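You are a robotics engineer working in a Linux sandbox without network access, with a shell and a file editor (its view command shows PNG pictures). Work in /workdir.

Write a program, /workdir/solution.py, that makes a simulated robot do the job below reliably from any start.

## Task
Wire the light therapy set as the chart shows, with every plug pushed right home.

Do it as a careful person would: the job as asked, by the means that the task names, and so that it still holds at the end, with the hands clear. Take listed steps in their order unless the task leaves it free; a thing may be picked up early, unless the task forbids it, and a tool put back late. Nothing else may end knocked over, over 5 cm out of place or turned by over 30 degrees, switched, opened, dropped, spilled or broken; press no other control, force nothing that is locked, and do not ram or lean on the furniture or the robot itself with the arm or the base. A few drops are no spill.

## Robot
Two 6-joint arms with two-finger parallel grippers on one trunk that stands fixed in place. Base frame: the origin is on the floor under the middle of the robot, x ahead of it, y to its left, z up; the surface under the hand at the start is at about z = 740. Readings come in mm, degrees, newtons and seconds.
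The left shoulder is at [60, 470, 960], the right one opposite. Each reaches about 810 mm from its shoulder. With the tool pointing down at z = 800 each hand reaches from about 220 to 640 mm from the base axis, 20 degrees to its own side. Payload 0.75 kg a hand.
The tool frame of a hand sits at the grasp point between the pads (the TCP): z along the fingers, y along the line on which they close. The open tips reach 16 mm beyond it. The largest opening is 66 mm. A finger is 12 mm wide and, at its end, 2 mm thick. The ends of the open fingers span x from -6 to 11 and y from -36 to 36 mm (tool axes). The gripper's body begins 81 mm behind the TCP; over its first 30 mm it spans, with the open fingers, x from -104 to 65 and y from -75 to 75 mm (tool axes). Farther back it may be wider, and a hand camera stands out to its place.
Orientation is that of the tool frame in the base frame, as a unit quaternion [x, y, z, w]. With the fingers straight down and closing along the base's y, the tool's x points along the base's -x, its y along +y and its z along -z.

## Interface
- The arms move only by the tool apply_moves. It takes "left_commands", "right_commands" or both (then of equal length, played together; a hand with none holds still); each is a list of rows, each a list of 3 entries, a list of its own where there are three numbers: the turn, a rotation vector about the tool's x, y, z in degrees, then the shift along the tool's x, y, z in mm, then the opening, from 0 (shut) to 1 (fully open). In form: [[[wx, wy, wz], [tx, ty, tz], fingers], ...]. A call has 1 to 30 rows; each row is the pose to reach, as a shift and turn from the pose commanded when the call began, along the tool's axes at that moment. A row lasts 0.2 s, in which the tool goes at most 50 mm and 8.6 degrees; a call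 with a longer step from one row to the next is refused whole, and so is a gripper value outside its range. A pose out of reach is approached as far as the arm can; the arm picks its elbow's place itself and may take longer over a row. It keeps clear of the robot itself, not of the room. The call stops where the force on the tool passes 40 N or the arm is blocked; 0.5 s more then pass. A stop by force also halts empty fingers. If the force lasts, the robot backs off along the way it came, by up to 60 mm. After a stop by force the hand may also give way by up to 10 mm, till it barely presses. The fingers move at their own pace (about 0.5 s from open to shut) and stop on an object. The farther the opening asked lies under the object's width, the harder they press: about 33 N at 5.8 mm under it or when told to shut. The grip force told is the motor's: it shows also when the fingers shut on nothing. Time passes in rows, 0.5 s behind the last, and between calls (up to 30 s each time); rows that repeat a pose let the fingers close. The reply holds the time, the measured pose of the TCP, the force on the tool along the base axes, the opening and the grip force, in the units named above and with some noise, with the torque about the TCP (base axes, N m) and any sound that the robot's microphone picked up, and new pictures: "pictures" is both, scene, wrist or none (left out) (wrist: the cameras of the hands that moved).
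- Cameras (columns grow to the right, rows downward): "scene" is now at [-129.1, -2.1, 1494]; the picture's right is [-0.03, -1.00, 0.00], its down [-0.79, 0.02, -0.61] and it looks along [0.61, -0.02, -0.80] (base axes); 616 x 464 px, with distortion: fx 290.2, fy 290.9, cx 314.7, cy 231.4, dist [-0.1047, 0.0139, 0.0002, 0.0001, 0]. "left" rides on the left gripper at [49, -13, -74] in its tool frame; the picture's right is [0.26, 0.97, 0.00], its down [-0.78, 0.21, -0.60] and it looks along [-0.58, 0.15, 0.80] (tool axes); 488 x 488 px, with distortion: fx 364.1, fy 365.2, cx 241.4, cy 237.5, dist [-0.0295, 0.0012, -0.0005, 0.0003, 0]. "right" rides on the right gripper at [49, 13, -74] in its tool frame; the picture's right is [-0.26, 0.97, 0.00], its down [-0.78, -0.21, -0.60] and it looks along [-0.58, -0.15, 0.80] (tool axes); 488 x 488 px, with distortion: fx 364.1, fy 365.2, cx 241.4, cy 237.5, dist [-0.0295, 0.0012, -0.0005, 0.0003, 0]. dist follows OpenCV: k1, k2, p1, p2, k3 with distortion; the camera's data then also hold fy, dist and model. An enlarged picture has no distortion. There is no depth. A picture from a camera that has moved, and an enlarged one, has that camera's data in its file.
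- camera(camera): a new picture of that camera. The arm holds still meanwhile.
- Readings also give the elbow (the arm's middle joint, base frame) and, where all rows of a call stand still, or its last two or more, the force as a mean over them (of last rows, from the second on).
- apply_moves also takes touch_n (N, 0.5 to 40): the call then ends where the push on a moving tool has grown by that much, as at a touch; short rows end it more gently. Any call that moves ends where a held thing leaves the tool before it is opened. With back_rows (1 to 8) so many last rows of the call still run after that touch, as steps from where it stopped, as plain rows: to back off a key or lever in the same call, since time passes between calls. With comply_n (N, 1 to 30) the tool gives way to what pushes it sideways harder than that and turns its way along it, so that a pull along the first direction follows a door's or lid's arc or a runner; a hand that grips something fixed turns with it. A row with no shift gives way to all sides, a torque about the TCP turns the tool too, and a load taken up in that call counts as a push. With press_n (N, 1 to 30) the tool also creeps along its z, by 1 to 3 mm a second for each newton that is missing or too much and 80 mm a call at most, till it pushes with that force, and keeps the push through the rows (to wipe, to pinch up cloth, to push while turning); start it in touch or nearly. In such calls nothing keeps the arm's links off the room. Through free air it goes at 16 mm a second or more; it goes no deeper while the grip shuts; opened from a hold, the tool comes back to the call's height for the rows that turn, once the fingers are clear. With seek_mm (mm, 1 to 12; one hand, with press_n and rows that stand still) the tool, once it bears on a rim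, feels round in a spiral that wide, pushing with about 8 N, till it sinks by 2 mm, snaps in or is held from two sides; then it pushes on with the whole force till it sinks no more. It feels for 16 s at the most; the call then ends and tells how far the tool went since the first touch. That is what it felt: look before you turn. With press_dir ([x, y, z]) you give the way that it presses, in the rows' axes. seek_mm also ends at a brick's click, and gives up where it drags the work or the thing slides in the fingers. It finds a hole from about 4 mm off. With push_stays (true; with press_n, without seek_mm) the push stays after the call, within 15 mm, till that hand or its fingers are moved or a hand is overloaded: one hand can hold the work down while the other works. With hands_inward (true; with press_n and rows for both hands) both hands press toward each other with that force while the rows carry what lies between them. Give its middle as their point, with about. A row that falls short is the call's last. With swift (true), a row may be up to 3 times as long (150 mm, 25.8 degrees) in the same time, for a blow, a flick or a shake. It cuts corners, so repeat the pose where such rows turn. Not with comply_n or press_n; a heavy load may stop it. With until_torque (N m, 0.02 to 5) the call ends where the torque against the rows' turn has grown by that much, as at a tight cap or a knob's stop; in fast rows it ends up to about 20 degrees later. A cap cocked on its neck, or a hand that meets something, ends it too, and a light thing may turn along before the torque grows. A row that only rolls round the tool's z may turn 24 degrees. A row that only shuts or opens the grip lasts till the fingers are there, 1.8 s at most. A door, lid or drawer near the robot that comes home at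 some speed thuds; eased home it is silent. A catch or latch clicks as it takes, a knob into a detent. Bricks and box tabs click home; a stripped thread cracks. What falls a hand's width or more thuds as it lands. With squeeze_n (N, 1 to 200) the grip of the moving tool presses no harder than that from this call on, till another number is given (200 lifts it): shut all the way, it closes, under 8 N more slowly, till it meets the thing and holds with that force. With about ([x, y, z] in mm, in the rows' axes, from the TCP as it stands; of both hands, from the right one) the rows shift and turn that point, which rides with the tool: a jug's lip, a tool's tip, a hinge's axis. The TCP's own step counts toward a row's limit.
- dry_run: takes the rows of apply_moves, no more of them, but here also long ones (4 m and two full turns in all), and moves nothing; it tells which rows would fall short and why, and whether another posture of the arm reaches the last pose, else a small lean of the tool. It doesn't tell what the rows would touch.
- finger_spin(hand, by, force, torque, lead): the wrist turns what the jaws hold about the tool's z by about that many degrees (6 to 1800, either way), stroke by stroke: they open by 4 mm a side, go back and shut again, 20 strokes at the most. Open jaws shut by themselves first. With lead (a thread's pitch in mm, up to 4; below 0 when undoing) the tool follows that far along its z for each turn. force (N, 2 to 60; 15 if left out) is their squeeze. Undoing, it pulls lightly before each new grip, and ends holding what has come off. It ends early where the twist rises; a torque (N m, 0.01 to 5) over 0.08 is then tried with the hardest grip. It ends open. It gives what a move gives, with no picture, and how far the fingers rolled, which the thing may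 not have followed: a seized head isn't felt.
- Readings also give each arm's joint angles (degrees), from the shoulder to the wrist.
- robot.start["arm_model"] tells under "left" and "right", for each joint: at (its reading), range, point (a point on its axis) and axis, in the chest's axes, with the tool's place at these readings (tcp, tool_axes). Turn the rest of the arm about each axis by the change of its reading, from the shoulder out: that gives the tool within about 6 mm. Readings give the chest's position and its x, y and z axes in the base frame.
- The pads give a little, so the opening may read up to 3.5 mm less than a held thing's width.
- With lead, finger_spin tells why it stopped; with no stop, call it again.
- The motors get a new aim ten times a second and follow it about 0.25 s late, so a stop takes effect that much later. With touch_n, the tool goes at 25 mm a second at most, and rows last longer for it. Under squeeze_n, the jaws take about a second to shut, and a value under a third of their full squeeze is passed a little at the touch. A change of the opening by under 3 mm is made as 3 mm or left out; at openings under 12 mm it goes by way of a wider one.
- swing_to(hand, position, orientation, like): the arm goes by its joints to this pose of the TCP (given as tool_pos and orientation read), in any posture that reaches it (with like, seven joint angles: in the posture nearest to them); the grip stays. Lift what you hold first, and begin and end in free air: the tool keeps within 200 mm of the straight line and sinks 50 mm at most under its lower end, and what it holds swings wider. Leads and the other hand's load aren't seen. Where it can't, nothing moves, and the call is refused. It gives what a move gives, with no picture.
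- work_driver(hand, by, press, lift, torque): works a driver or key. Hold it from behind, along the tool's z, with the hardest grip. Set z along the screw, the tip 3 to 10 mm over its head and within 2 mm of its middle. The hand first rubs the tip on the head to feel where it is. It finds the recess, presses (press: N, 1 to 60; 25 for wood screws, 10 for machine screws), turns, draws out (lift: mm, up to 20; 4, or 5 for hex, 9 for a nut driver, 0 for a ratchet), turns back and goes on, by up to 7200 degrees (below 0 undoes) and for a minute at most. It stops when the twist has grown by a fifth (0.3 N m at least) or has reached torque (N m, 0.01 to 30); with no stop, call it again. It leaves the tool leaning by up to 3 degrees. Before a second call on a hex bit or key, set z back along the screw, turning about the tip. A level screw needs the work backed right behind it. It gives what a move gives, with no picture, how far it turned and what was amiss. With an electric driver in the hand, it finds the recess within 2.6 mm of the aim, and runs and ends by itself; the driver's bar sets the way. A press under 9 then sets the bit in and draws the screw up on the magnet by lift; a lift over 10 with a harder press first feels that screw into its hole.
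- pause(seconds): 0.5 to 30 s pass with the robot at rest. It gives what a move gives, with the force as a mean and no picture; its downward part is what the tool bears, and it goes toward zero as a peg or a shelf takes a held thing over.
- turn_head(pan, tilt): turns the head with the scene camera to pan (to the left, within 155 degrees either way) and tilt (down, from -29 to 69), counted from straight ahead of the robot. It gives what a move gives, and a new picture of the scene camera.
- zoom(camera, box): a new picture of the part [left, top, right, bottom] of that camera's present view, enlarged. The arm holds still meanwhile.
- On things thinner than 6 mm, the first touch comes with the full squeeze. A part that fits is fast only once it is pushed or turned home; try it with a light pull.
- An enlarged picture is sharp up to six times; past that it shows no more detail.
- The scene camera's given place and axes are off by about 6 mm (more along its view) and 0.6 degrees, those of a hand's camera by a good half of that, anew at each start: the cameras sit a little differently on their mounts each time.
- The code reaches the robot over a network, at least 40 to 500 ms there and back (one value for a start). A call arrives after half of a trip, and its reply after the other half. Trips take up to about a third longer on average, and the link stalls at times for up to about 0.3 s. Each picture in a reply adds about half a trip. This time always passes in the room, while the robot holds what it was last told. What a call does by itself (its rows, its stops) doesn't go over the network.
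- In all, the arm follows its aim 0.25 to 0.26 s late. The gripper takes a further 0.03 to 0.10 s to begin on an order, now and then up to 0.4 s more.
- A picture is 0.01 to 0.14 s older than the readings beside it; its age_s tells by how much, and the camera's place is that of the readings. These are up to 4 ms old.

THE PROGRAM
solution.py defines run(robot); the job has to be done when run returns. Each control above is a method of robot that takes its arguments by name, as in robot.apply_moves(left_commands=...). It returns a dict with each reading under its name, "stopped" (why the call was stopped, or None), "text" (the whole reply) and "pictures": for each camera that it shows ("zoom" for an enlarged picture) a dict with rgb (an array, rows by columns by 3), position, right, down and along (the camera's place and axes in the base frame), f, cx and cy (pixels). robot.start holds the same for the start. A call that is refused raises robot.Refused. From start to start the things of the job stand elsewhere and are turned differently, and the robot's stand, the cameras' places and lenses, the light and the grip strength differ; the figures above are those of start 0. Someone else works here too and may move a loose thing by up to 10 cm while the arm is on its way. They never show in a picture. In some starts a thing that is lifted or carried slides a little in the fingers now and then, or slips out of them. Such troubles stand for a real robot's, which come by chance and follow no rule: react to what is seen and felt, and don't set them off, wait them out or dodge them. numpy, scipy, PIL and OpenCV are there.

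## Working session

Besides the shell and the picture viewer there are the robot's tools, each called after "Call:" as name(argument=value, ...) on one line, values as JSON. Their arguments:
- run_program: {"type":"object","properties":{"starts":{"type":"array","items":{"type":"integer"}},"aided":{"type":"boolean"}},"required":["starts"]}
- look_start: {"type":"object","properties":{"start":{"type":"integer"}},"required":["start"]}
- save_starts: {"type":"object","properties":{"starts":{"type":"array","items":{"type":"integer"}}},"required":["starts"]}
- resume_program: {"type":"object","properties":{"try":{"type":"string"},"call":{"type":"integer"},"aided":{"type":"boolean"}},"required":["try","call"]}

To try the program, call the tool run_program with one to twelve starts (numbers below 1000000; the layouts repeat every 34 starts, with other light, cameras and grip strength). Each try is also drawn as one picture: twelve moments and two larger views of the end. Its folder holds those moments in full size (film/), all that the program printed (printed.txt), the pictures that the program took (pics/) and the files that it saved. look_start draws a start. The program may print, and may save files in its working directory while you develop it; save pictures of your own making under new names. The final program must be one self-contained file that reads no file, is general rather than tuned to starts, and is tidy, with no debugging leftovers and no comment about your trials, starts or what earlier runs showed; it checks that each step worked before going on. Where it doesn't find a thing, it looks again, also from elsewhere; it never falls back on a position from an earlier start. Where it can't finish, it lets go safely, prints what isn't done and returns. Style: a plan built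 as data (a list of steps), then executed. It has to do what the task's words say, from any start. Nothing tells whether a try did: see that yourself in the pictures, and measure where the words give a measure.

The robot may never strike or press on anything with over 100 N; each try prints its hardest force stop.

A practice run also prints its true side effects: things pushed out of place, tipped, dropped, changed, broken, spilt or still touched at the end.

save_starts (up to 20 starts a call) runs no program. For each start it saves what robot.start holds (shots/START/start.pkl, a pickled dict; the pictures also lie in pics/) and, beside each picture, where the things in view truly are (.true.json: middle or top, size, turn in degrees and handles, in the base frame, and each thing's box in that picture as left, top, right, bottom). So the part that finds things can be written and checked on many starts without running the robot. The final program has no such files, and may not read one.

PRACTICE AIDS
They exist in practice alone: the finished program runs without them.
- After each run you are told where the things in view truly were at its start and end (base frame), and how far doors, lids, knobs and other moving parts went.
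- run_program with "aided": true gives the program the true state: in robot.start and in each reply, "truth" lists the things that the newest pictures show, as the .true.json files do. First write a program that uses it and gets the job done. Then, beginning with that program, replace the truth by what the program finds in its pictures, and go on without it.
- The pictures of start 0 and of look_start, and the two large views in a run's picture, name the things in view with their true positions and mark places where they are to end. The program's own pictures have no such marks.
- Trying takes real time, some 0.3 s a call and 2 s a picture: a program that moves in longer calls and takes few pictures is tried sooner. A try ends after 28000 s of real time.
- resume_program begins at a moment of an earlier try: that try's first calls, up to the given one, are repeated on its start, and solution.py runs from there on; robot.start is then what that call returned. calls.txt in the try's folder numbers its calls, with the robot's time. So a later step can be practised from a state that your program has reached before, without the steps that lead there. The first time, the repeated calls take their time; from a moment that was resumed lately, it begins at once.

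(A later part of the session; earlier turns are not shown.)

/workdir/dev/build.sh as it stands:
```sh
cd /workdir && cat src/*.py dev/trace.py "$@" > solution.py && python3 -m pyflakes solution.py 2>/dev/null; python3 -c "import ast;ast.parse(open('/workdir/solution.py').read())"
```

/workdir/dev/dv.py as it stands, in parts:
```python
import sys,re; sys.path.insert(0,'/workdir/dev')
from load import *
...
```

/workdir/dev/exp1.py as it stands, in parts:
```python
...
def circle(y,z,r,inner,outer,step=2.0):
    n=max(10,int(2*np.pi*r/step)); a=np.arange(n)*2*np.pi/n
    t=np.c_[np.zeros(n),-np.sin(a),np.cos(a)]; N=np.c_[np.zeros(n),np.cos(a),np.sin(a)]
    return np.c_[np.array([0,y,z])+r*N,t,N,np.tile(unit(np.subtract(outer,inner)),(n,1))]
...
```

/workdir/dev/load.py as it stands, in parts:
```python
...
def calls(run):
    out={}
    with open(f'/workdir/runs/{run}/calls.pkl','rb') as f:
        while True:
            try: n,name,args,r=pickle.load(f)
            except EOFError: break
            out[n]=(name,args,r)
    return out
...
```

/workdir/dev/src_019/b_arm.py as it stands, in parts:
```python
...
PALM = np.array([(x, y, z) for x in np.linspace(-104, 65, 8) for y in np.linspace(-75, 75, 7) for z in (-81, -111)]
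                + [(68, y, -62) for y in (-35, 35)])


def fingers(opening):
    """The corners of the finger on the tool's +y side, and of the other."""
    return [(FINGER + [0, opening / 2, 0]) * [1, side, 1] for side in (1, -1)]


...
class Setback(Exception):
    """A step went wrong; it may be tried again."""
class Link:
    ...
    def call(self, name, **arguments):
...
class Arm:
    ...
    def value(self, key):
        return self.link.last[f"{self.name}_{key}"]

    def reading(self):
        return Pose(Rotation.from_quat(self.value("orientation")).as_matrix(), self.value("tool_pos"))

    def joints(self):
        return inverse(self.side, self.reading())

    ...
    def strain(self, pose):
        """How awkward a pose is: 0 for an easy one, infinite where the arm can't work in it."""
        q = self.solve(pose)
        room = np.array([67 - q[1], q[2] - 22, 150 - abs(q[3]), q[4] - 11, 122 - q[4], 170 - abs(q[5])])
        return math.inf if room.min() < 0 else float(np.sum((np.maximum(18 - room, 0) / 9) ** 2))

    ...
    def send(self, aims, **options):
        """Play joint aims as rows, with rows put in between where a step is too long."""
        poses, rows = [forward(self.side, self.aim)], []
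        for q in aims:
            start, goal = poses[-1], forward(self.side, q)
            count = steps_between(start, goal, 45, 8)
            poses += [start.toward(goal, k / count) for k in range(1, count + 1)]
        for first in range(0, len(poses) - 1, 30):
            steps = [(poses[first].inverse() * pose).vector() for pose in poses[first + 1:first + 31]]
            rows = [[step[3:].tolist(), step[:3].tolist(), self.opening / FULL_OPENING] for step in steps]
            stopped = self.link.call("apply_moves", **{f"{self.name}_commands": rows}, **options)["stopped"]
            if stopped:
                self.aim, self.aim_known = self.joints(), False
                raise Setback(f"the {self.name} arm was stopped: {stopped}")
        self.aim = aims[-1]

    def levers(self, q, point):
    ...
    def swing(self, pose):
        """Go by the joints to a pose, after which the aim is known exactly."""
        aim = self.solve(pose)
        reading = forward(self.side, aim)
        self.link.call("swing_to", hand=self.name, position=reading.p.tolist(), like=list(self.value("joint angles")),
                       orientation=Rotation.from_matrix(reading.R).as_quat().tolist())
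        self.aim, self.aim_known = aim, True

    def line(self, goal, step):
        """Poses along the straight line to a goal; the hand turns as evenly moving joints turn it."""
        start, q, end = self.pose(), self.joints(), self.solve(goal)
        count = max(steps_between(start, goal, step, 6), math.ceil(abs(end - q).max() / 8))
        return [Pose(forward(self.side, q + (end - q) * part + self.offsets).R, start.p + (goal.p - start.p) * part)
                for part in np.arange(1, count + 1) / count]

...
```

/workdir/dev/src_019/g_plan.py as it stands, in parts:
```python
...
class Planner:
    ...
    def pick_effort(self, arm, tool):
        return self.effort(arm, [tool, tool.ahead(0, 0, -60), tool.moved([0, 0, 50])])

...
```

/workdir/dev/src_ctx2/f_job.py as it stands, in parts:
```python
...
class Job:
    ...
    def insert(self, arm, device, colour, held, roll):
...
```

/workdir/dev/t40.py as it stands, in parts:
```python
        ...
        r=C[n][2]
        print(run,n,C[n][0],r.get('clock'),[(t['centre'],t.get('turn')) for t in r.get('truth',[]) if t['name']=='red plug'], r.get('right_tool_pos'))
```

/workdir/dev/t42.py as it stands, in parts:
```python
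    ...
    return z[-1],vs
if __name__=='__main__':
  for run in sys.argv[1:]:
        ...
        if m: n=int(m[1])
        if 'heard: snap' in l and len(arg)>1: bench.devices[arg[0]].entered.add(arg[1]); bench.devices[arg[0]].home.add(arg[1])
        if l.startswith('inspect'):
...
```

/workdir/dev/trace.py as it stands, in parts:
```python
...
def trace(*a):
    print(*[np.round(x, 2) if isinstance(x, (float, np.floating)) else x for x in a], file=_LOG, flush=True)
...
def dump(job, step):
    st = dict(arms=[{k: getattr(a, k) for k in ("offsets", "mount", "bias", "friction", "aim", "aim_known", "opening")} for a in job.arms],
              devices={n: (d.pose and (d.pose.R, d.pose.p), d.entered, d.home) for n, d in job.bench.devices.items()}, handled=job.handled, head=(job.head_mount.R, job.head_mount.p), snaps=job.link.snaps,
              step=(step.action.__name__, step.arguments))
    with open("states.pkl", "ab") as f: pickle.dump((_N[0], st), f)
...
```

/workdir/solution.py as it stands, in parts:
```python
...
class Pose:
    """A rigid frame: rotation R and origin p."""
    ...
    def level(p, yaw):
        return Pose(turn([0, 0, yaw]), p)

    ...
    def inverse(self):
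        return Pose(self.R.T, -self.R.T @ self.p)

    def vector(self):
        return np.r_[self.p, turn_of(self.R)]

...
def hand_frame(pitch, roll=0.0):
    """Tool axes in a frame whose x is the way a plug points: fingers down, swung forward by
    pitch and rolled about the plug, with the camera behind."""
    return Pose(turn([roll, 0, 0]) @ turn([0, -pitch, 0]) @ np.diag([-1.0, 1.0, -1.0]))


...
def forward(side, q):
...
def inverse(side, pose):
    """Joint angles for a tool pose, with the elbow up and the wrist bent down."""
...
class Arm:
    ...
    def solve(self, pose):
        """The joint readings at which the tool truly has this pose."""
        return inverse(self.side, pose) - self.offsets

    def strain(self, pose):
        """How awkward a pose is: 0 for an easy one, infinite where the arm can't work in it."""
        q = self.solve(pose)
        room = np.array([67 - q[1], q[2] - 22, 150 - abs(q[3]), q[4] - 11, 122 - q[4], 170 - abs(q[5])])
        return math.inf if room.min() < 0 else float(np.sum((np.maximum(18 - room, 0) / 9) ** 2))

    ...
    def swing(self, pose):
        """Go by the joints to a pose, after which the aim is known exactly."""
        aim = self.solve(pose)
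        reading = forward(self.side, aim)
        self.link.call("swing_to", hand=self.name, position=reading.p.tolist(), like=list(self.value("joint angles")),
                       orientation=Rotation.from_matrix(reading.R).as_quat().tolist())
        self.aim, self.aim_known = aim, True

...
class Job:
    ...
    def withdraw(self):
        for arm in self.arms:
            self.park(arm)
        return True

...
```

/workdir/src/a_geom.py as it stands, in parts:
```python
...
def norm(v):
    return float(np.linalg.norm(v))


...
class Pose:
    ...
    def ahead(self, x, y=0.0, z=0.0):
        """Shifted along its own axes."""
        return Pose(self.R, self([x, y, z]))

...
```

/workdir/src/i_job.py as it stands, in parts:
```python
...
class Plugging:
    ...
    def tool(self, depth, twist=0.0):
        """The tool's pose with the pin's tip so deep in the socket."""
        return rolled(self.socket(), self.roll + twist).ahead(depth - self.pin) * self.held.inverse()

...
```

```bash
cd /workdir && cat dev/load.py dev/dv.py | head -60; python3 - <<'E'
import sys; sys.path.insert(0,'/workdir/dev')
from dv import *
C=calls('023_start63')
for n in (365,366,368,369,370):
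    name,args,r=C[n]; print(n,name,{k:(len(v) if isinstance(v,list) else v) for k,v in args.items()}); print(r['text'][:900] if n==366 else '', r['stopped'], r.get('right_tool_pos'), r.get('right_elbow'), r.get('right_joint angles')); print([k for k in r if not k.startswith(('left','right'))] if n==366 else '')
import re,collections
cnt=collections.Counter()
import glob
for f in glob.glob('runs/0[12][389]*/trace.txt'):
    for l in open(f):
        if l.startswith('  #') and 'heard: snap' not in l:
            cnt[(f.split('/')[1],re.sub(r'[-\d.]+','N',l.strip())[:170])]+=1
for k,v in cnt.most_common(40): print(v,k)
E
```

```text
import pickle,sys,os
def lib(*extra):
    ns={'trace':lambda *a:None,'record':lambda *a:None,'__name__':'lib'}
    import glob
    src=''.join(open(f).read() for f in sorted(glob.glob('/workdir/src/*.py')))
    exec(compile(src,'lib','exec'),ns)
    for e in extra: exec(open(e).read(),ns)
    ns['np'].set_printoptions(suppress=True,linewidth=220,precision=2)
    return ns
def calls(run):
    out={}
    with open(f'/workdir/runs/{run}/calls.pkl','rb') as f:
        while True:
            try: n,name,args,r=pickle.load(f)
            except EOFError: break
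            out[n]=(name,args,r)
    return out
def pic(run,C,n,k=None):
    import cv2
    k=k or list(C[n][2]['pictures'])[0]
    p=dict(C[n][2]['pictures'][k]); p['rgb']=cv2.imread(f'/workdir/runs/{run}/v{n:04d}_{k}.jpg')[...,::-1].copy(); return p
import sys,re; sys.path.insert(0,'/workdir/dev')
from load import *
globals().update(lib())
import pickle
class FakeLink:
    def __init__(s,start): s.last=pickle.load(open(f'/workdir/shots/{start}/start.pkl','rb'))
def arms12():
    link=FakeLink(12); A={}
    for l in open('/workdir/dev/cal12.txt'):
        n=l.split()[0]; o,m=[eval(x) for x in re.findall(r'\[.*?\]',l)]
        A[n]=Arm(link,n); A[n].offsets=np.array(o); A[n].mount=np.array(m)
    return A
def getview(run,C,n,arm):
    k=n
    while 'left_tool_pos' not in C[k][2]: k-=1
    arm.link.last=C[k][2]
    return arm.view(pic(run,C,n))
def draw(v,m,scale=1,pts=None):
    im=cv2.resize(v.image[...,::-1].astype(np.uint8),None,fx=scale,fy=scale,interpolation=cv2.INTER_CUBIC)
    for mm in (m if isinstance(m,list) else [m]):
        for p,a in zip(mm.pixels,mm.agree):
            if abs(p).max()<5000: cv2.circle(im,tuple(np.round(((p+.5)*scale-.5)*16).astype(int)),14,(0,255,0) if a>.5 else (255,0,255),-1,cv2.LINE_AA,4)
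    for p in (pts if pts is not None else []): cv2.drawMarker(im,tuple(np.round(p*scale).astype(int)),(255,255,0),cv2.MARKER_CROSS,12)
    return im
def sheet(ims,cols,size=380,out='/workdir/dev/m.png'):
    ims=[cv2.resize(i,(size,int(size*i.shape[0]/i.shape[1])),interpolation=cv2.INTER_AREA) for i in ims]
    H=max(i.shape[0] for i in ims); ims=[cv2.copyMakeBorder(i,0,H-i.shape[0],0,0,0) for i in ims]
    while len(ims)%cols: ims.append(np.zeros_like(ims[0]))
    cv2.imwrite(out,np.vstack([np.hstack(ims[i:i+cols]) for i in range(0,len(ims),cols)]))
365 camera {'camera': 'right'}
 None None None None

366 apply_moves {'right_commands': 5}
clock: 712.5
left_tool_pos: [247.3, 378.8, 1052.3]
left_orientation: [-0.018, 1.0, -0.017, -0.009]
left_wrist_force: [0.2, -1.3, -3.5]
left_wrist_torque: [-0.02, -0.14, 0.11]
left_width: 65.9
left_finger_force: 0.1
left_joint angles: [23.8, -28.6, 0.0, 118.5, 2.2, 90.2, 25.8]
left_elbow: [-22.9, 507.1, 1251.8]
right_tool_pos: [264.4, -6.3, 809.7]
right_orientation: [0.014, 0.944, 0.021, 0.329]
right_wrist_force: [-3.2, -7.9, 6.5]
right_wrist_torque: [-0.11, 0.37, 0.01]
right_width: 25.6
right_finger_force: 0.1
right_joint angles: [80.0, 38.6, 0.0, 91.1, -49.6, 52.7, 113.7]
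right_elbow: [100.9, -240.0, 1156.9]
right hand out of reach, approached as far as the arm can: row 2 (row 2: the arm would meet the robot's body; short by 13.0 mm and 0.0 degrees)
right joints allow a turn about the tool's z of: [30.0, 0.0]
chest position: [-0.2, 0.0, 960.1]
chest axes: [[1.0, 0.0, 0.0], [0.0, 1.0, 0. None [264.4, -6.3, 809.7] [100.9, -240.0, 1156.9] [80.0, 38.6, 0.0, 91.1, -49.6, 52.7, 113.7]
['stopped', 'text', 'clock', 'chest position', 'chest axes', 'head pan, tilt', 'truth', 'pictures']
368 apply_moves {'right_commands': 7}
 None [269.4, -6.5, 806.5] [102.9, -239.0, 1155.9] [79.4, 39.0, 0.0, 91.1, -50.1, 51.9, 114.1]

369 apply_moves {'right_commands': 7}
 None [270.3, -6.4, 805.1] [103.9, -238.0, 1155.0] [79.3, 39.2, 0.0, 91.0, -50.3, 51.8, 114.2]

370 apply_moves {'right_commands': 4}
 None [243.6, 0.3, 894.5] [84.8, -273.0, 1193.1] [82.8, 29.3, 0.0, 89.2, -44.8, 60.7, 106.0]

77 ('023_start63', '#N apply_moves None ["right hand out of reach, approached as far as the arm can: row N (row N: the arm would meet the robot\'s body; short by N mm and N degrees)", \'stops ')
64 ('023_start63', '#N apply_moves None ["left hand out of reach, approached as far as the arm can: row N (row N: the arm would meet the robot\'s body; short by N mm and N degrees)", \'stops s')
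63 ('023_start63', "#N apply_moves None ['right hand out of reach, approached as far as the arm can: row N (row N: joint N at its end (N is at the shoulder); short by N mm and N degrees)', '")
52 ('023_start63', "#N apply_moves None ['right hand out of reach, approached as far as the arm can: row N (row N: the arm is stretched; short by N mm and N degrees)']")
50 ('023_start63', "#N apply_moves None ['stops so far: N, the hardest at N N']")
26 ('023_start63', "#N apply_moves None ['right hand out of reach, approached as far as the arm can: row N (row N: joint N at its end (N is at the shoulder); short by N mm and N degrees)']")
14 ('023_start63', "#N apply_moves None ['right hand out of reach, approached as far as the arm can: row N (row N: the arm would meet the other arm; short by N mm and N degrees)', 'stops so ")
11 ('023_start63', '#N apply_moves None ["right hand out of reach, approached as far as the arm can: row N (row N: the arm would meet the robot\'s body; short by N mm and N degrees)"]')
11 ('023_start63', "#N apply_moves None ['left hand out of reach, approached as far as the arm can: row N (row N: joint N at its end (N is at the shoulder); short by N mm and N degrees)', 's")
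7 ('023_start63', "#N apply_moves None ['left hand out of reach, approached as far as the arm can: row N (row N: the arm would meet the other arm; short by N mm and N degrees)', 'stops so f")
5 ('023_start63', "#N apply_moves None ['left hand out of reach, approached as far as the arm can: row N (row N: the arm is stretched; short by N mm and N degrees)', 'stops so far: N, the h")
4 ('023_start63', "#N apply_moves None ['left hand out of reach, approached as far as the arm can: row N (row N: the arm would meet the other arm; short by N mm and N degrees)', 'the right ")
4 ('023_start63', "#N apply_moves None ['the right forearm leant on something, up to N N', 'stops so far: N, the hardest at N N']")
3 ('023_start63', "#N apply_moves None ['left hand out of reach, approached as far as the arm can: row N (row N: the arm would meet the other arm; short by N mm and N degrees)']")
3 ('023_start63', "#N apply_moves None ['right hand out of reach, approached as far as the arm can: row N (row N: the arm is stretched; short by N mm and N degrees)', 'stops so far: N, the ")
2 ('023_start63', '#N apply_moves None ["right hand out of reach, approached as far as the arm can: row N (row N: the arm would meet the robot\'s body; short by N mm and N degrees)", \'the ri')
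2 ('023_start63', '#N apply_moves None ["left hand out of reach, approached as far as the arm can: row N (row N: the arm would meet the robot\'s body; short by N mm and N degrees)", \'the lef')
1 ('018_start13', "#N apply_moves stopped in row N (right hand): the held thing left the tool; the commanded pose is now the measured one ['stopped in row N (right hand): the held thing lef")
1 ('023_start63', '#N apply_moves stopped in row N (left hand): the force on the tool passed its limit at N N (the readings are from after the stop) (hand on the other arm); the commanded p')
1 ('023_start63', "#N swing_to None ['stops so far: N, the hardest at N N']")
1 ('023_start63', "#N apply_moves stopped in row N (right hand): the arm was blocked (forearm on the other arm); the commanded pose is now the measured one ['the right forearm leant on some")
1 ('023_start63', '#N swing_to stopped (left hand): the force on the tool passed its limit at N N (the readings are from after the stop) (hand on the other arm); the commanded pose is now t')
1 ('023_start63', '#N apply_moves stopped in row N (right hand): the force on the tool passed its limit at N N (the readings are from after the stop) (forearm on the other arm); the command')
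1 ('023_start63', "#N swing_to None ['the right forearm leant on something, up to N N', 'stops so far: N, the hardest at N N']")
```

```bash
cd /workdir
cat > dev/exp6.py <<'E'
def run(robot):
    import re, random
    job = Job(robot); job.withdraw()
    out = []; random.seed(1)
    for arm in job.arms:
        arm.swing(Pose(p=[250, 380 * arm.side, 1050]) * hand_frame(0))
    for k in range(420):
        arm = job.arms[k % 2]
        y = arm.side * random.uniform(-80, 420); z = random.choice([random.uniform(750, 790), random.uniform(750, 790), random.uniform(790, 950)])
        yaw = random.uniform(-100, 100); pitch = random.uniform(-20, 50); roll = random.choice([0, 0, random.uniform(-25, 25)])
        poses = [Pose.level([x, y, z], yaw) * hand_frame(pitch, roll) for x in np.arange(400, 125, -10.0)]
        if arm.strain(poses[0]) == math.inf: continue
        base = forward(arm.side, arm.aim)
        mid = forward(arm.side, (arm.aim + arm.solve(poses[0])) / 2)
        steps = [(base.inverse() * p).vector() for p in [mid] + poses]
        try:
            r = robot.dry_run(**{f"{arm.name}_commands": [[s[3:].tolist(), s[:3].tolist(), 0.4] for s in steps]})
        except robot.Refused as e:
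            out.append((arm.side, y, z, yaw, pitch, roll, "REFUSED " + str(e))); continue
        out.append((arm.side, y, z, yaw, pitch, roll, r["text"]))
    pickle.dump(out, open("dry.pkl", "wb"))
    print(len(out))
E
cat src/*.py dev/trace.py dev/exp6.py > solution.py
```

```text
(no output)
```

Call:
run_program(starts=[63], aided=true)

```text
start 63: the program ran to its end; ended at 63 s after 349 calls; force stops 0; side effects: none; picture: runs/024_start63/film.png
truly, at the start (base frame, mm): red lead middle [323.0, 218.0, 752.0]; red plug middle [301.0, 75.0, 756.0], turned -56.0 degrees; red plug middle [343.0, 74.0, 756.0], turned -6.0 degrees; yellow lead middle [321.0, -169.0, 752.0]; yellow plug middle [300.0, -33.0, 756.0], turned -175.0 degrees; yellow plug middle [342.0, -34.0, 756.0], turned -166.0 degrees; black lead middle [407.0, 218.0, 752.0]; black plug middle [385.0, 84.0, 756.0], turned -31.0 degrees; black plug middle [427.0, 84.0, 756.0], turned -93.0 degrees; blue lead middle [404.0, -170.0, 752.0]; blue plug middle [385.0, -26.0, 756.0], turned -6.0 degrees; blue plug middle [426.0, -26.0, 756.0], turned -173.0 degrees; lead board middle [364.0, 24.0, 744.0], turned -90.0 degrees; light controller middle [568.0, -9.0, 782.0], turned -93.0 degrees; red light panel middle [592.0, -218.0, 813.0], turned -97.0 degrees; session timer middle [589.0, -364.0, 782.0], turned -95.0 degrees
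truly, at the end (base frame, mm): red lead middle [323.0, 218.0, 752.0]; red plug middle [301.0, 75.0, 756.0], turned -56.0 degrees; red plug middle [343.0, 74.0, 756.0], turned -6.0 degrees; yellow lead middle [321.0, -169.0, 752.0]; yellow plug middle [300.0, -33.0, 756.0], turned -175.0 degrees; yellow plug middle [342.0, -34.0, 756.0], turned -166.0 degrees; black lead middle [407.0, 218.0, 752.0]; black plug middle [385.0, 84.0, 756.0], turned -31.0 degrees; black plug middle [427.0, 84.0, 756.0], turned -93.0 degrees; blue lead middle [404.0, -170.0, 752.0]; blue plug middle [385.0, -26.0, 756.0], turned -6.0 degrees; blue plug middle [426.0, -26.0, 756.0], turned -173.0 degrees; session timer middle [589.0, -364.0, 782.0], turned -95.0 degrees; power pack middle [600.0, 364.0, 771.0], turned -73.0 degrees
343
```

```bash
cd /workdir && sh dev/build.sh && python3 - <<'E'
import pickle,re
D=pickle.load(open('runs/024_start63/dry.pkl','rb'))
for d in D[:4]: print([round(x) for x in d[:6]], d[6][:500].replace('\n',' | '))
import collections
c=collections.Counter()
for d in D:
    for w in set(re.findall(r'row \d+: ([^;]*);',d[6])): c[re.sub(r'\d','N',w)]+=1
    if d[6].startswith('REF'): c['ref']+=1
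print(c)
E
```

```text
[1, 393, 794, -98, 42, 0] left hand would fall short: row 19, 20, 21, 22, 23, 24, 25, 26, 27, 28, 29 (row 19: the arm would meet the robot's body; short by 9.0 mm and 0.0 degrees; no clear posture reaches the last pose from here)
[-1, -283, 940, -53, -4, 0] every row is in reach
[1, 396, 937, -80, 24, 0] left hand would fall short: row 27, 28, 29 (row 27: the arm would meet the robot's body; short by 4.0 mm and 0.0 degrees; no clear posture reaches the last pose from here; it does with the tool turned by [9.0, 11.0, -4.0] degrees about the base axes)
[-1, 20, 779, 2, 44, 0] right hand would fall short: row 15, 16, 17, 18, 19, 20, 21, 22, 23, 24, 25, 26, 27, 28, 29 (row 15: the arm would meet the robot's body; short by 12.0 mm and 0.0 degrees; no clear posture reaches the last pose from here)
Counter({"the arm would meet the robot's body": 265, 'joint N at its end (N is at the shoulder)': 8, 'joint N, N at its end (N is at the shoulder)': 1, "the arm can't take that pose from this posture": 1})
```

```bash
cd /workdir && cat > dev/t60.py <<'E'
import sys; sys.path.insert(0,'/workdir/dev')
from dv import *
D=pickle.load(open('/workdir/runs/024_start63/dry.pkl','rb'))
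S=[]
for side,y,z,yaw,pitch,roll,t in D:
    m=re.search(r"row (\d+): the arm would meet the robot's body; short by ([\d.]+) mm",t)
    if m and int(m[1])>2:
        x=400-10*(int(m[1])-2)
        S.append((side,Pose.level([x+min(float(m[2]),10)*0.0+5,y,z],yaw)*hand_frame(pitch,roll),(x,y,z,yaw,pitch,roll),float(m[2])))
if __name__=='__main__':
    import matplotlib; matplotlib.use('Agg'); import matplotlib.pyplot as plt
    fig,ax=plt.subplots(1,3,figsize=(16,5))
    for side,P,k,s in S:
        pts=P(np.vstack([PALM,*fingers(26)])); i=pts[:,0].argmin()
        ax[0].plot(pts[i,0],pts[i,2],'b.' if abs(pts[i,1])<300 else 'r.'); ax[1].plot(pts[i,0],side*pts[i,1],'b.' if pts[i,2]<880 else 'r.')
        ax[2].plot(k[0],k[2],'b.' if abs(k[1])<300 else 'r.')
    plt.savefig('/workdir/dev/m.png',dpi=70)
E
python3 dev/t60.py
```

```text
Traceback (most recent call last):
  File "/workdir/dev/t60.py", line 11, in <module>
    import matplotlib; matplotlib.use('Agg'); import matplotlib.pyplot as plt
    ^^^^^^^^^^^^^^^^^
ModuleNotFoundError: No module named 'matplotlib'
```

```bash
cd /workdir && python3 - <<'E'
s=open('dev/t60.py').read()
s=s[:s.index("if __name__")]+'''if __name__=='__main__':
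    im=np.full((520,1200,3),255,np.uint8)
    for side,P,k,s in S:
        pts=P(np.vstack([PALM,*fingers(26)])); i=pts[:,0].argmin(); p=pts[i]
        cv2.circle(im,(int(p[0]*1.5+30),int(500-(p[2]-700)*1.2)),2,(255,0,0) if abs(p[1])<300 else (0,0,255),-1)
        cv2.circle(im,(int(p[0]*1.5+430),int(400-side*p[1]*.7)),2,(255,0,0) if p[2]<880 else (0,0,255),-1)
        cv2.circle(im,(int(k[0]*1.2+700),int(500-(k[2]-700)*1.2)),2,(255,0,0) if abs(k[1])<300 else (0,0,255),-1)
    for x in range(0,251,50):
        for o,sc in ((30,1.5),(430,1.5)): cv2.putText(im,str(x),(int(o+x*sc)-10,515),0,.35,(0,0,0)); cv2.line(im,(int(o+x*sc),0),(int(o+x*sc),500),(220,220,220))
    for z in range(700,1101,50): cv2.putText(im,str(z),(0,int(500-(z-700)*1.2)),0,.35,(0,0,0))
    cv2.imwrite('/workdir/dev/m.png',im)
'''
open('dev/t60.py','w').write(s)
E
python3 dev/t60.py
```

```text
(no output)
```

View /workdir/dev/m.png

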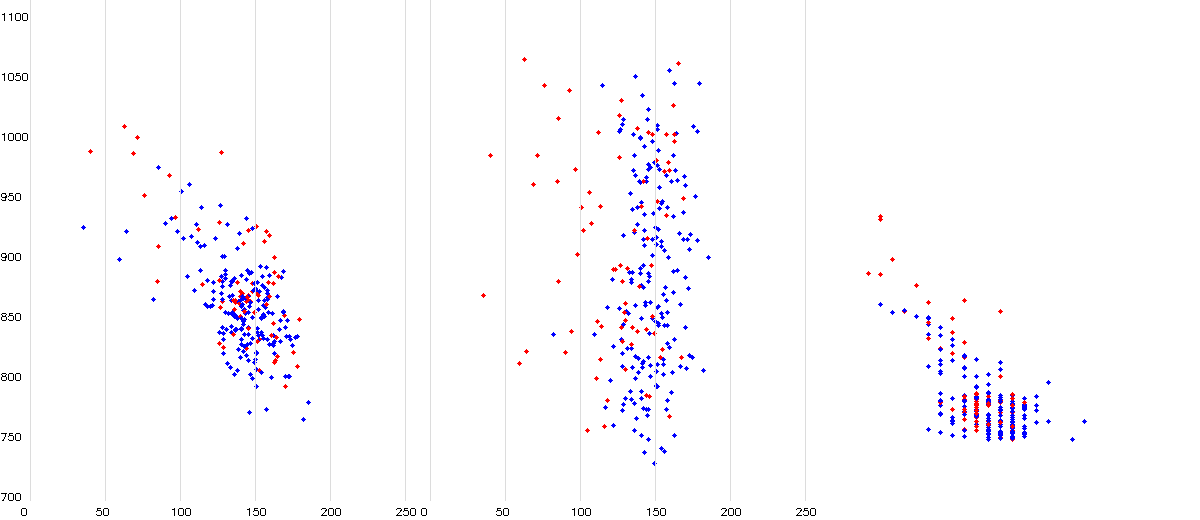

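```bash
cd /workdir && cat > dev/t61.py <<'E'
from t60 import *
S2=[s for s in S if abs(s[2][1])<340 or s[2][2]<800]
Rs=np.array([s[1].R for s in S2]); Ps=np.array([s[1].p for s in S2]); sd=np.array([s[0] for s in S2])
def dist(v):
    x0,z0=v[:2]; sp=v[2:].reshape(-1,4); out=[]
    for c in sp:
        loc=np.c_[np.full(len(sd),c[0]),c[1]*sd,np.full(len(sd),c[2])]
        p=np.einsum('nij,nj->ni',Rs,loc)+Ps
        dx,dz=p[:,0]-x0,p[:,2]-z0
        out.append(np.where((dx>0)&(dz>0),np.hypot(dx,dz),np.maximum(dx,dz))-c[3])
    return np.array(out)
rng=np.random.default_rng(0); best=None
for n in (2,3,4,5):
  best=None
  for t in range(25):
    v=np.r_[140+rng.normal()*10,800+rng.normal()*30,np.array([[rng.normal()*30+20,rng.normal()*25,rng.uniform(-120,0),25] for _ in range(n)]).ravel()]
    r=least_squares(lambda v:np.r_[dist(v).min(0),(v[5::4]-25)/30],v,loss='soft_l1',f_scale=4)
    if best is None or r.cost<best.cost: best=r
  d=dist(best.x); print(n,round(best.cost),best.x[:2],best.x[2:].reshape(-1,4),np.percentile(d.min(0),[0,2,10,50,90,98,100]),np.bincount(d.argmin(0)))
# PALM-based
for x0,z0 in itertools.product((140,150,160),(760,780,800,820)):
    dd=[]
    for side,P,k,s in S2:
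        p=P(np.vstack([PALM,*fingers(26)])); dx,dz=p[:,0]-x0,p[:,2]-z0
        dd.append(np.where((dx>0)&(dz>0),np.hypot(dx,dz),np.maximum(dx,dz)).min())
    print(x0,z0,np.percentile(dd,[0,2,10,50,90,98,100]))
E
cd dev && python3 t61.py
```

```text
2 2995 [173.58 824.15] [[-20.66  -0.75 -84.62  81.78]
 [-22.7   -4.62 -15.65  56.69]] [-25.55 -17.76  -9.92  -0.05   7.19  11.83  16.86] [216  34]
3 2481 [164.98 821.64] [[  0.84  37.21 -74.82  50.36]
 [ -2.48 -19.16 -81.22  68.45]
 [-20.96  -3.82 -18.12  64.38]] [-19.97 -13.11  -6.97  -0.28   7.11  12.47  25.7 ] [ 77 132  41]
4 1888 [166.87 826.17] [[ 60.29 -12.01 -77.48  13.6 ]
 [ -2.87 -33.3  -82.92  53.92]
 [  2.29  41.84 -76.25  43.32]
 [-22.22  -4.   -24.78  65.13]] [-11.13  -8.94  -5.42  -0.03   5.49  12.34  34.85] [44 81 75 50]
5 1537 [168.81 828.7 ] [[  0.85  40.35 -77.19  42.77]
 [ -0.26 -43.27 -88.    42.08]
 [ 59.67 -11.58 -78.88  11.76]
 [ 19.33 -52.67 -43.74  16.69]
 [-21.31  -1.76 -18.98  58.52]] [-11.74  -8.15  -4.2   -0.     4.78   9.42  35.76] [77 52 46 41 34]
140 760 [14.16 28.65 41.03 63.06 81.53 87.89 96.  ]
140 780 [ 6.3  17.21 29.08 48.64 69.78 77.76 82.06]
140 800 [ 2.95  6.29 15.64 35.55 56.86 68.76 72.67]
140 820 [-6.56 -2.13  6.23 24.18 45.08 55.86 69.62]
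150 760 [12.68 21.32 34.87 56.91 75.81 81.47 89.71]
150 780 [-3.7   9.47 21.6  42.43 63.94 69.23 74.6 ]
150 800 [-4.93  0.95  9.08 28.92 51.13 58.92 66.  ]
150 820 [-13.81  -7.08   0.64  17.85  39.13  51.93  59.62]
160 760 [ 6.46 17.91 28.35 51.89 69.17 78.34 84.14]
160 780 [-7.32  5.95 15.33 37.69 58.26 61.83 67.8 ]
160 800 [-13.7   -5.38   5.24  23.37  44.05  50.94  59.23]
160 820 [-17.05 -13.71  -5.61  12.42  31.93  43.42  49.62]
```

```bash
cd /workdir && cat > dev/t62.py <<'E'
from t60 import *
import glob
B=np.array([(0,40,-80,48),(0,-40,-80,48),(60,0,-78,18),(-22,0,-24,64)],float); DECK=np.array([167,0,826.])
def deck(P):
    x,_,z=np.maximum(P(B[:,:3])-DECK,0).T
    return (np.hypot(x,z)-B[:,3]).min()
d=np.array([deck(s[1]) for s in S]); print(np.percentile(d,[0,2,10,50,90,95,98,100]))
for s,x in zip(S,d):
    if x>12: print(round(x),s[0],np.round(s[2]))
for f in sorted(glob.glob('/workdir/runs/019*')+glob.glob('/workdir/runs/023*')):
    run=f.split('/')[-1]; C=calls(run); best=(1e9,)
    for n,(name,a,r) in C.items():
        if run=='023_start63' and n>367: break
        if 'left_tool_pos' in r:
            for h in ('left','right'):
                P=Pose(Rotation.from_quat(r[h+'_orientation']).as_matrix(),r[h+'_tool_pos']); best=min(best,(round(deck(P)),n,h))
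    print(run,best,[re.sub(r'\s+',' ',l.strip().split(']')[1]+']'+l.strip().split(']')[2]) for l in open(f+'/trace.txt') if l.startswith('ferry')])
E
cd dev && python3 t62.py
```

```text
[-11.91  -9.6   -6.64  -0.85   7.57  13.07  25.26  77.49]
77 1 [150. 396. 937. -80.  24.   0.]
75 1 [150. 351. 934. -86.  49. -13.]
12 1 [240.   2. 805.  38.  22.   0.]
24 -1 [ 250. -405.  857.   48.   50.    0.]
15 1 [190. 419. 864.  29.   7.   3.]
22 1 [150. 376. 888. -14.   1.   6.]
39 -1 [ 160. -407.  901.   12.    8.    0.]
13 1 [190. 398. 865.  87.  48.   0.]
13 1 [230.  93. 794. -60.  -9.   0.]
38 -1 [320. -85. 765.  15.  48. -18.]
25 1 [220. 377. 866. -53.  23.  21.]
33 -1 [ 310. -271.  750.    4.   46.    0.]
14 1 [230. -64. 817. -44.  27.   0.]
13 1 [220. 321. 767. -44.  -2. -21.]
25 1 [140. 377. 889. -29.   7.   0.]
15 1 [180. 397. 879. -69. -11. -18.]
019_start0 (30, 358, 'right') [' 90.48 30 [405. 20. 756.5] 0.0', ' -76.05 20 [330. -60. 756.5] -30.0']
019_start10 (23, 360, 'right') [' 90.83 20 [375. 0. 756.5] 0.0', ' -71.12 10 [330. -20. 756.5] 0.0']
019_start11 (42, 321, 'left') [' 91.45 30 [405. 20. 756.5] 0.0', ' -82.68 20 [ 330. -100. 756.5] -60.0']
019_start14 (28, 350, 'right') [' 90.04 30 [405. 20. 756.5] 0.0', ' -81.53 20 [330. -40. 756.5] 0.0']
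019_start15 (25, 345, 'right') [' 89.57 20 [345. 20. 756.5] 0.0', ' -89.83 10 [330. -20. 756.5] 0.0']
019_start17 (36, 346, 'right') [' 88.47 20 [345. 0. 756.5] 0.0', ' -90.88 20 [330. -20. 756.5] 0.0']
019_start19 (46, 362, 'right') [' 88.94 20 [405. -40. 756.5] -30.0', ' -91.12 20 [345. -60. 756.5] -30.0']
019_start2 (26, 151, 'left') [' 89.91 20 [345. 20. 756.5] 0.0', ' -87.76 10 [330. 0. 756.5] 0.0', ' -24.36 20 [345. -20. 756.5] 0.0']
019_start21 (25, 347, 'right') [' 91.48 20 [330. 0. 756.5] 0.0', ' -89.08 20 [330. -20. 756.5] 0.0']
019_start4 (21, 358, 'right') [' 89.08 30 [345. 80. 756.5] 30.0', ' 116.15 -10 [315. 60. 756.5] 90.0', ' -78.02 10 [315. 0. 756.5] 0.0']
019_start6 (30, 171, 'left') [' 89.09 20 [345. -60. 756.5] -30.0', ' -91.16 20 [330. -80. 756.5] -30.0']
019_start7 (29, 335, 'right') [' 92.36 20 [345. 40. 756.5] 0.0', ' -87.85 10 [330. -20. 756.5] 0.0']
023_start42 (38, 398, 'left') [' 88.75 10 [405. -80. 756.5] -60.0', ' 26.88 20 [ 390. -120. 756.5] -60.0', ' -100.69 30 [ 345. -100. 756.5] -30.0', ' -108.21 0 [ 405. -120. 756.5] -60.0']
023_start47 (28, 354, 'right') [' 88.48 20 [390. -40. 756.5] -30.0', ' -90.48 20 [330. -80. 756.5] -30.0']
023_start54 (34, 367, 'right') [' 90.85 20 [330. 20. 756.5] 0.0', ' -88.61 20 [330. -20. 756.5] 0.0']
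023_start56 (29, 364, 'right') [' 91.73 30 [390. 20. 756.5] 0.0', ' -88.36 20 [330. -60. 756.5] -30.0']
023_start57 (32, 362, 'right') [' 89.31 10 [390. -80. 756.5] -60.0', ' -90.95 10 [ 315. -120. 756.5] -60.0']
023_start58 (41, 396, 'right') [' 88.74 30 [405. 20. 756.5] 0.0', ' -81.64 20 [330. -60. 756.5] -30.0']
023_start59 (32, 281, 'left') [' 89.85 20 [345. 40. 756.5] 0.0', ' 89.94 20 [330. 60. 756.5] 30.0', ' -87.89 10 [330. 0. 756.5] 0.0', ' -141.26 -20 [ 345. -200. 756.5] -60.0']
023_start60 (28, 356, 'right') [' 88.18 40 [420. 80. 756.5] 30.0', ' -81.53 10 [330. -20. 756.5] 0.0']
023_start63 (-10, 366, 'right') [' 89.61 30 [405. 20. 756.5] 0.0', ' -91.02 20 [330. -20. 756.5] 0.0']
023_start64 (20, 377, 'right') [' 91.63 20 [330. 20. 756.5] 0.0', ' -70.32 10 [330. 0. 756.5] 0.0']
023_start65 (41, 162, 'left') [' 88.98 20 [360. -40. 756.5] -30.0', ' -90.34 20 [345. -60. 756.5] -30.0']
023_start66 (25, 180, 'left') [' -63.97 20 [405. -20. 756.5] 0.0', ' 89.97 20 [ 345. -100. 756.5] -60.0', ' -90.75 0 [ 330. -140. 756.5] -60.0']
```

```bash
cd /workdir && cat > dev/t63.py <<'E'
from t61 import S2,Rs,Ps,sd,dist,least_squares,np,rng
best=None
def full(v): return np.r_[v[:2], v[2],v[3],v[4],v[5], v[2],-v[3],v[4],v[5], v[6],0,v[7],v[8], v[9],0,v[10],v[11], v[12],0,v[13],v[14]]
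for t in range(30):
    v=np.r_[167,826,0,40,-80,48,60,-78,18,-22,-24,64,50,-130,30]+rng.normal(size=15)*10
    r=least_squares(lambda v:np.r_[(lambda d:np.where(d>0,2*d,d))(dist(full(v)).min(0)),(v[[5,8,11,14]]-25)/20],v)
    if best is None or r.cost<best.cost: best=r
d=dist(full(best.x)); print(best.x.round(),np.percentile(d.min(0),[0,2,10,50,90,98,100]),np.bincount(d.argmin(0)))
E
cd dev && sed -i 's/^for n in (2,3,4,5):/for n in ():/; s/^for x0,z0 in itertools.product((140,150,160),(760,780,800,820)):/for x0,z0 in ():/' t61.py && python3 t63.py
```

```text
[ 157.  823.    0.   35.  -78.   63.   68.  -78.   19.  -26.  -30.   81.  -16. -183.   78.] [-14.93 -11.65  -8.45  -2.25   2.67   5.89   8.96] [75 88 38 46  3]
```

```bash
cd /workdir && python3 - <<'E'
p='src/b_arm.py'; s=open(p).read()
s=s.replace("""                + [(68, y, -62) for y in (-35, 35)])
""","""                + [(68, y, -62) for y in (-35, 35)])
DECK_EDGE = np.array([157.0, 0.0, 823.0])  # the robot keeps these balls (middle, radius) round its hand off its own deck
HAND_BALLS = np.array([(0, 35, -78, 63), (0, -35, -78, 63), (68, 0, -78, 19), (-26, 0, -30, 81), (-16, 0, -183, 78)], float)
""")
s=s.replace("""        room = np.array([67 - q[1], q[2] - 22, 150 - abs(q[3]), q[4] - 11, 122 - q[4], 170 - abs(q[5])])
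""","""        x, _, z = np.maximum(forward(self.side, q)(HAND_BALLS[:, :3]) - DECK_EDGE, 0).T
        deck = (np.hypot(x, z) - HAND_BALLS[:, 3]).min()
        room = np.array([67 - q[1], q[2] - 22, 150 - abs(q[3]), q[4] - 11, 122 - q[4], 170 - abs(q[5]), deck - 12])
""")
s=s.replace("""            stopped = self.link.call("apply_moves", **{f"{self.name}_commands": rows}, **options)["stopped"]
            if stopped:
                self.aim, self.aim_known = self.joints(), False
                raise Setback(f"the {self.name} arm was stopped: {stopped}")
        self.aim = aims[-1]
""","""            self.check(self.link.call("apply_moves", **{f"{self.name}_commands": rows}, **options))
        self.aim = aims[-1]

    def check(self, reply):
        \"\"\"A move that was stopped or fell short leaves the arm's aim about where the arm is.\"\"\"
        if reply["stopped"] or "out of reach" in reply["text"]:
            self.aim, self.aim_known = self.joints(), False
            raise Setback(f"the {self.name} arm did not get where it was sent")
""")
s=s.replace("""        self.link.call("swing_to", hand=self.name, position=reading.p.tolist(), like=list(self.value("joint angles")),
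                       orientation=Rotation.from_matrix(reading.R).as_quat().tolist())
""","""        self.check(self.link.call("swing_to", hand=self.name, position=reading.p.tolist(), like=list(self.value("joint angles")),
                                  orientation=Rotation.from_matrix(reading.R).as_quat().tolist()))
""")
open(p,'w').write(s)
p='src/g_plan.py'; s=open(p).read()
s=s.replace("tool.ahead(0, 0, -60), tool.moved","tool.ahead(0, 0, -65), tool.moved")
open(p,'w').write(s)
E
python3 - <<'E'
import sys; sys.path.insert(0,'/workdir/dev')
from dv import *
C=calls('023_start59'); last={}
for n in C:
    for t in C[n][2].get('truth',[]):
        if 'yaw' in t and 'plug' not in t['name'] and 'lead' not in t['name']:
            k=(tuple(t['centre'][:2]),t['yaw'])
            if t['name'] in last and (norm(np.subtract(k[0],last[t['name']][0][0]))>1.5 or abs(k[1]-last[t['name']][0][1])>1.5): print(last[t['name']][1],n,t['name'],last[t['name']][0],k)
            last[t['name']]=(k,n)
E
grep -n "^STEP\|RESULT\|^haul\|^ferry\|^way" runs/023_start59/trace.txt | cut -c1-130 | head -40; sh dev/pushes.sh runs/023_start59
```

```text
128 129 light controller ((578.0, 60.0), -77.0) ((580.0, 60.0), -77.0)
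129 130 light controller ((580.0, 60.0), -77.0) ((583.0, 59.0), -77.0)
409 410 blue light panel ((560.0, 270.0), -64.0) ((554.0, 263.0), -55.0)
410 411 blue light panel ((554.0, 263.0), -55.0) ((552.0, 262.0), -53.0)
1:STEP survey () 0 0.0
9:STEP calibrate () 8 6.9
98:STEP connect ('power pack', 'black', 'far') 54 81.2
108:way 2.86 left 15 -32 [431.73  96.69 756.5 ] -90.08 least 2.86
173:RESULT power pack black True -0.14 [('black plug', [535, 394, 770]), ('power pack', [596, 414, 771])]
174:STEP connect ('controller', 'black', 'far') 96 165.2
185:way 1.08 left 15 -8 [392.8  199.59 756.5 ] -71.83 least 0.92
242:RESULT controller black True -1.82 [('black plug', [493, 119, 771]), ('light cont', [583, 59, 782])]
243:STEP connect ('blue panel', 'blue', 'near') 135 238.4
253:way inf left 30 0 [390.03   4.55 756.5 ] 89.85 least 1.04
254:ferry right [390.03   4.55 756.5 ] 89.85 20 [345.   40.  756.5] 0.0
273:STEP connect ('blue panel', 'blue', 'near') 155 269.6
284:way 1.04 left 30 0 [346.28  58.83 756.5 ] 31.13 least 1.04
361:RESULT blue panel blue True -1.69 [('blue plug', [518, 249, 770]), ('blue light', [560, 270, 813])]
362:STEP connect ('controller', 'blue', 'near') 205 369.9
370:way 3.77 left 35 -8 [453.14 -53.26 756.5 ] -8.85 least 1.69
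447:RESULT controller blue True -0.26 [('blue plug', [515, 71, 770]), ('light cont', [583, 59, 782])]
448:STEP connect ('controller', 'yellow', 'near') 254 472.3
459:way inf left 30 -16 [306.66   8.94 756.5 ] 89.94 least 3.84
460:ferry right [306.66   8.94 756.5 ] 89.94 20 [330.   60.  756.5] 30.0
477:STEP connect ('controller', 'yellow', 'near') 273 501.6
488:way 3.84 left 30 -16 [329.67  65.52 756.5 ] 32.73 least 3.84
555:RESULT controller yellow True -0.01 [('yellow plu', [518, 18, 770]), ('yellow plu', [486, 24, 748]), ('light cont', [583, 59, 
556:STEP connect ('timer', 'yellow', 'near') 318 586.2
567:way inf right 15 0 [503.29  35.32 747.5 ] 41.28 least 0.86
578:haul right [439.39 -19.52 751.  ] 40.0 20 [-83.29 -79.58   0.  ]
595:STEP connect ('timer', 'yellow', 'near') 353 638.4
605:way 2.2 right 35 -16 [ 503.6  -117.44  747.5 ] -21.01 least 0.86
666:RESULT timer yellow True -1.83 [('yellow plu', [521, -316, 770]), ('session ti', [575, -320, 782])]
667:STEP connect ('red panel', 'red', 'near') 394 716.4
676:way inf right 30 -8 [307.13  98.26 756.5 ] -87.89 least 1.11
677:ferry left [307.13  98.26 756.5 ] -87.89 10 [330.    0.  756.5] 0.0
698:STEP connect ('red panel', 'red', 'near') 415 748.8
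709:way 6.01 right 25 -8 [324.97  66.37 756.5 ] -16.44 least 1.11
778:RESULT red panel red True -0.48 [('red plug', [525, -149, 770]), ('red light ', [571, -146, 813])]
779:STEP connect ('controller', 'red', 'near') 461 846.0
788:way inf right 40 0 [ 352.87 -132.62  756.5 ] -141.26 least 3.92
789:ferry right [ 352.87 -132.62  756.5 ] -141.26 -20 [ 345.  -200.   756.5] -60.0
806:STEP connect ('controller', 'red', 'near') 483 893.1
817:way 3.92 right 40 0 [ 355.68 -185.6   756.5 ] -39.89 least 3.92
== runs/023_start59
 connect power pack black far 54 81.2: 2.0(4) 3.0(5) 4.0(6) 4.0(7) 4.5(7) 5.0(8) 5.5(11) 5.5(13) 6.0(13) 7.0(14) 7.5(15)
 connect controller black far 96 165.2: 2.0(5) 4.0(7) 4.0(8) 4.0(9) 4.5(10) 5.5(11) 6.5(15) 7.0(17)
 connect blue panel blue near 155 269.6: 2.0(8) 4.0(13) 4.0(17) 3.5(19) 3.5(20) 4.0(20) 5.0(21) 6.0(23) 6.0(25) 6.0(26) 6.0(29) 6.0(30) 6.5(30) 7.5(30) 8.0(30)
 connect controller blue near 205 369.9: 2.0(7) 4.0(12) 3.5(16) 3.0(18) 3.0(19) 3.5(20) 4.0(20) 5.0(21) 5.5(23) 5.5(25) 5.5(26) 5.5(28) 5.5(30) 6.0(30) 7.0(30) 7.5(30)
 connect controller yellow near 273 501.6: 2.0(4) 4.0(8) 4.0(9) 4.5(9) 5.5(10) 6.0(10) 6.5(12) 7.0(13) 7.5(14) 8.5(14) 9.0(14)
 connect timer yellow near 353 638.4: 2.0(5) 4.0(8) 4.0(10) 4.0(12) 4.0(13) 4.0(14) 4.5(15) 5.0(16) 6.0(16) 6.5(16)
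 connect red panel red near 415 748.8: 2.0(4) 4.0(10) 3.5(14) 3.0(18) 3.0(20) 3.0(21) 3.5(23) 3.5(25) 3.5(27) 3.5(29) 3.5(31) 5.0(32) 6.0(32) 6.5(32)
 connect controller red near 483 893.1: 2.0(6) 4.0(10) 3.5(13) 3.5(16) 3.5(18) 3.5(19) 3.5(21) 3.5(23) 3.5(24) 3.5(26) 3.5(28) 3.5(29) 5.0(30) 6.0(30) 6.5(30)
```

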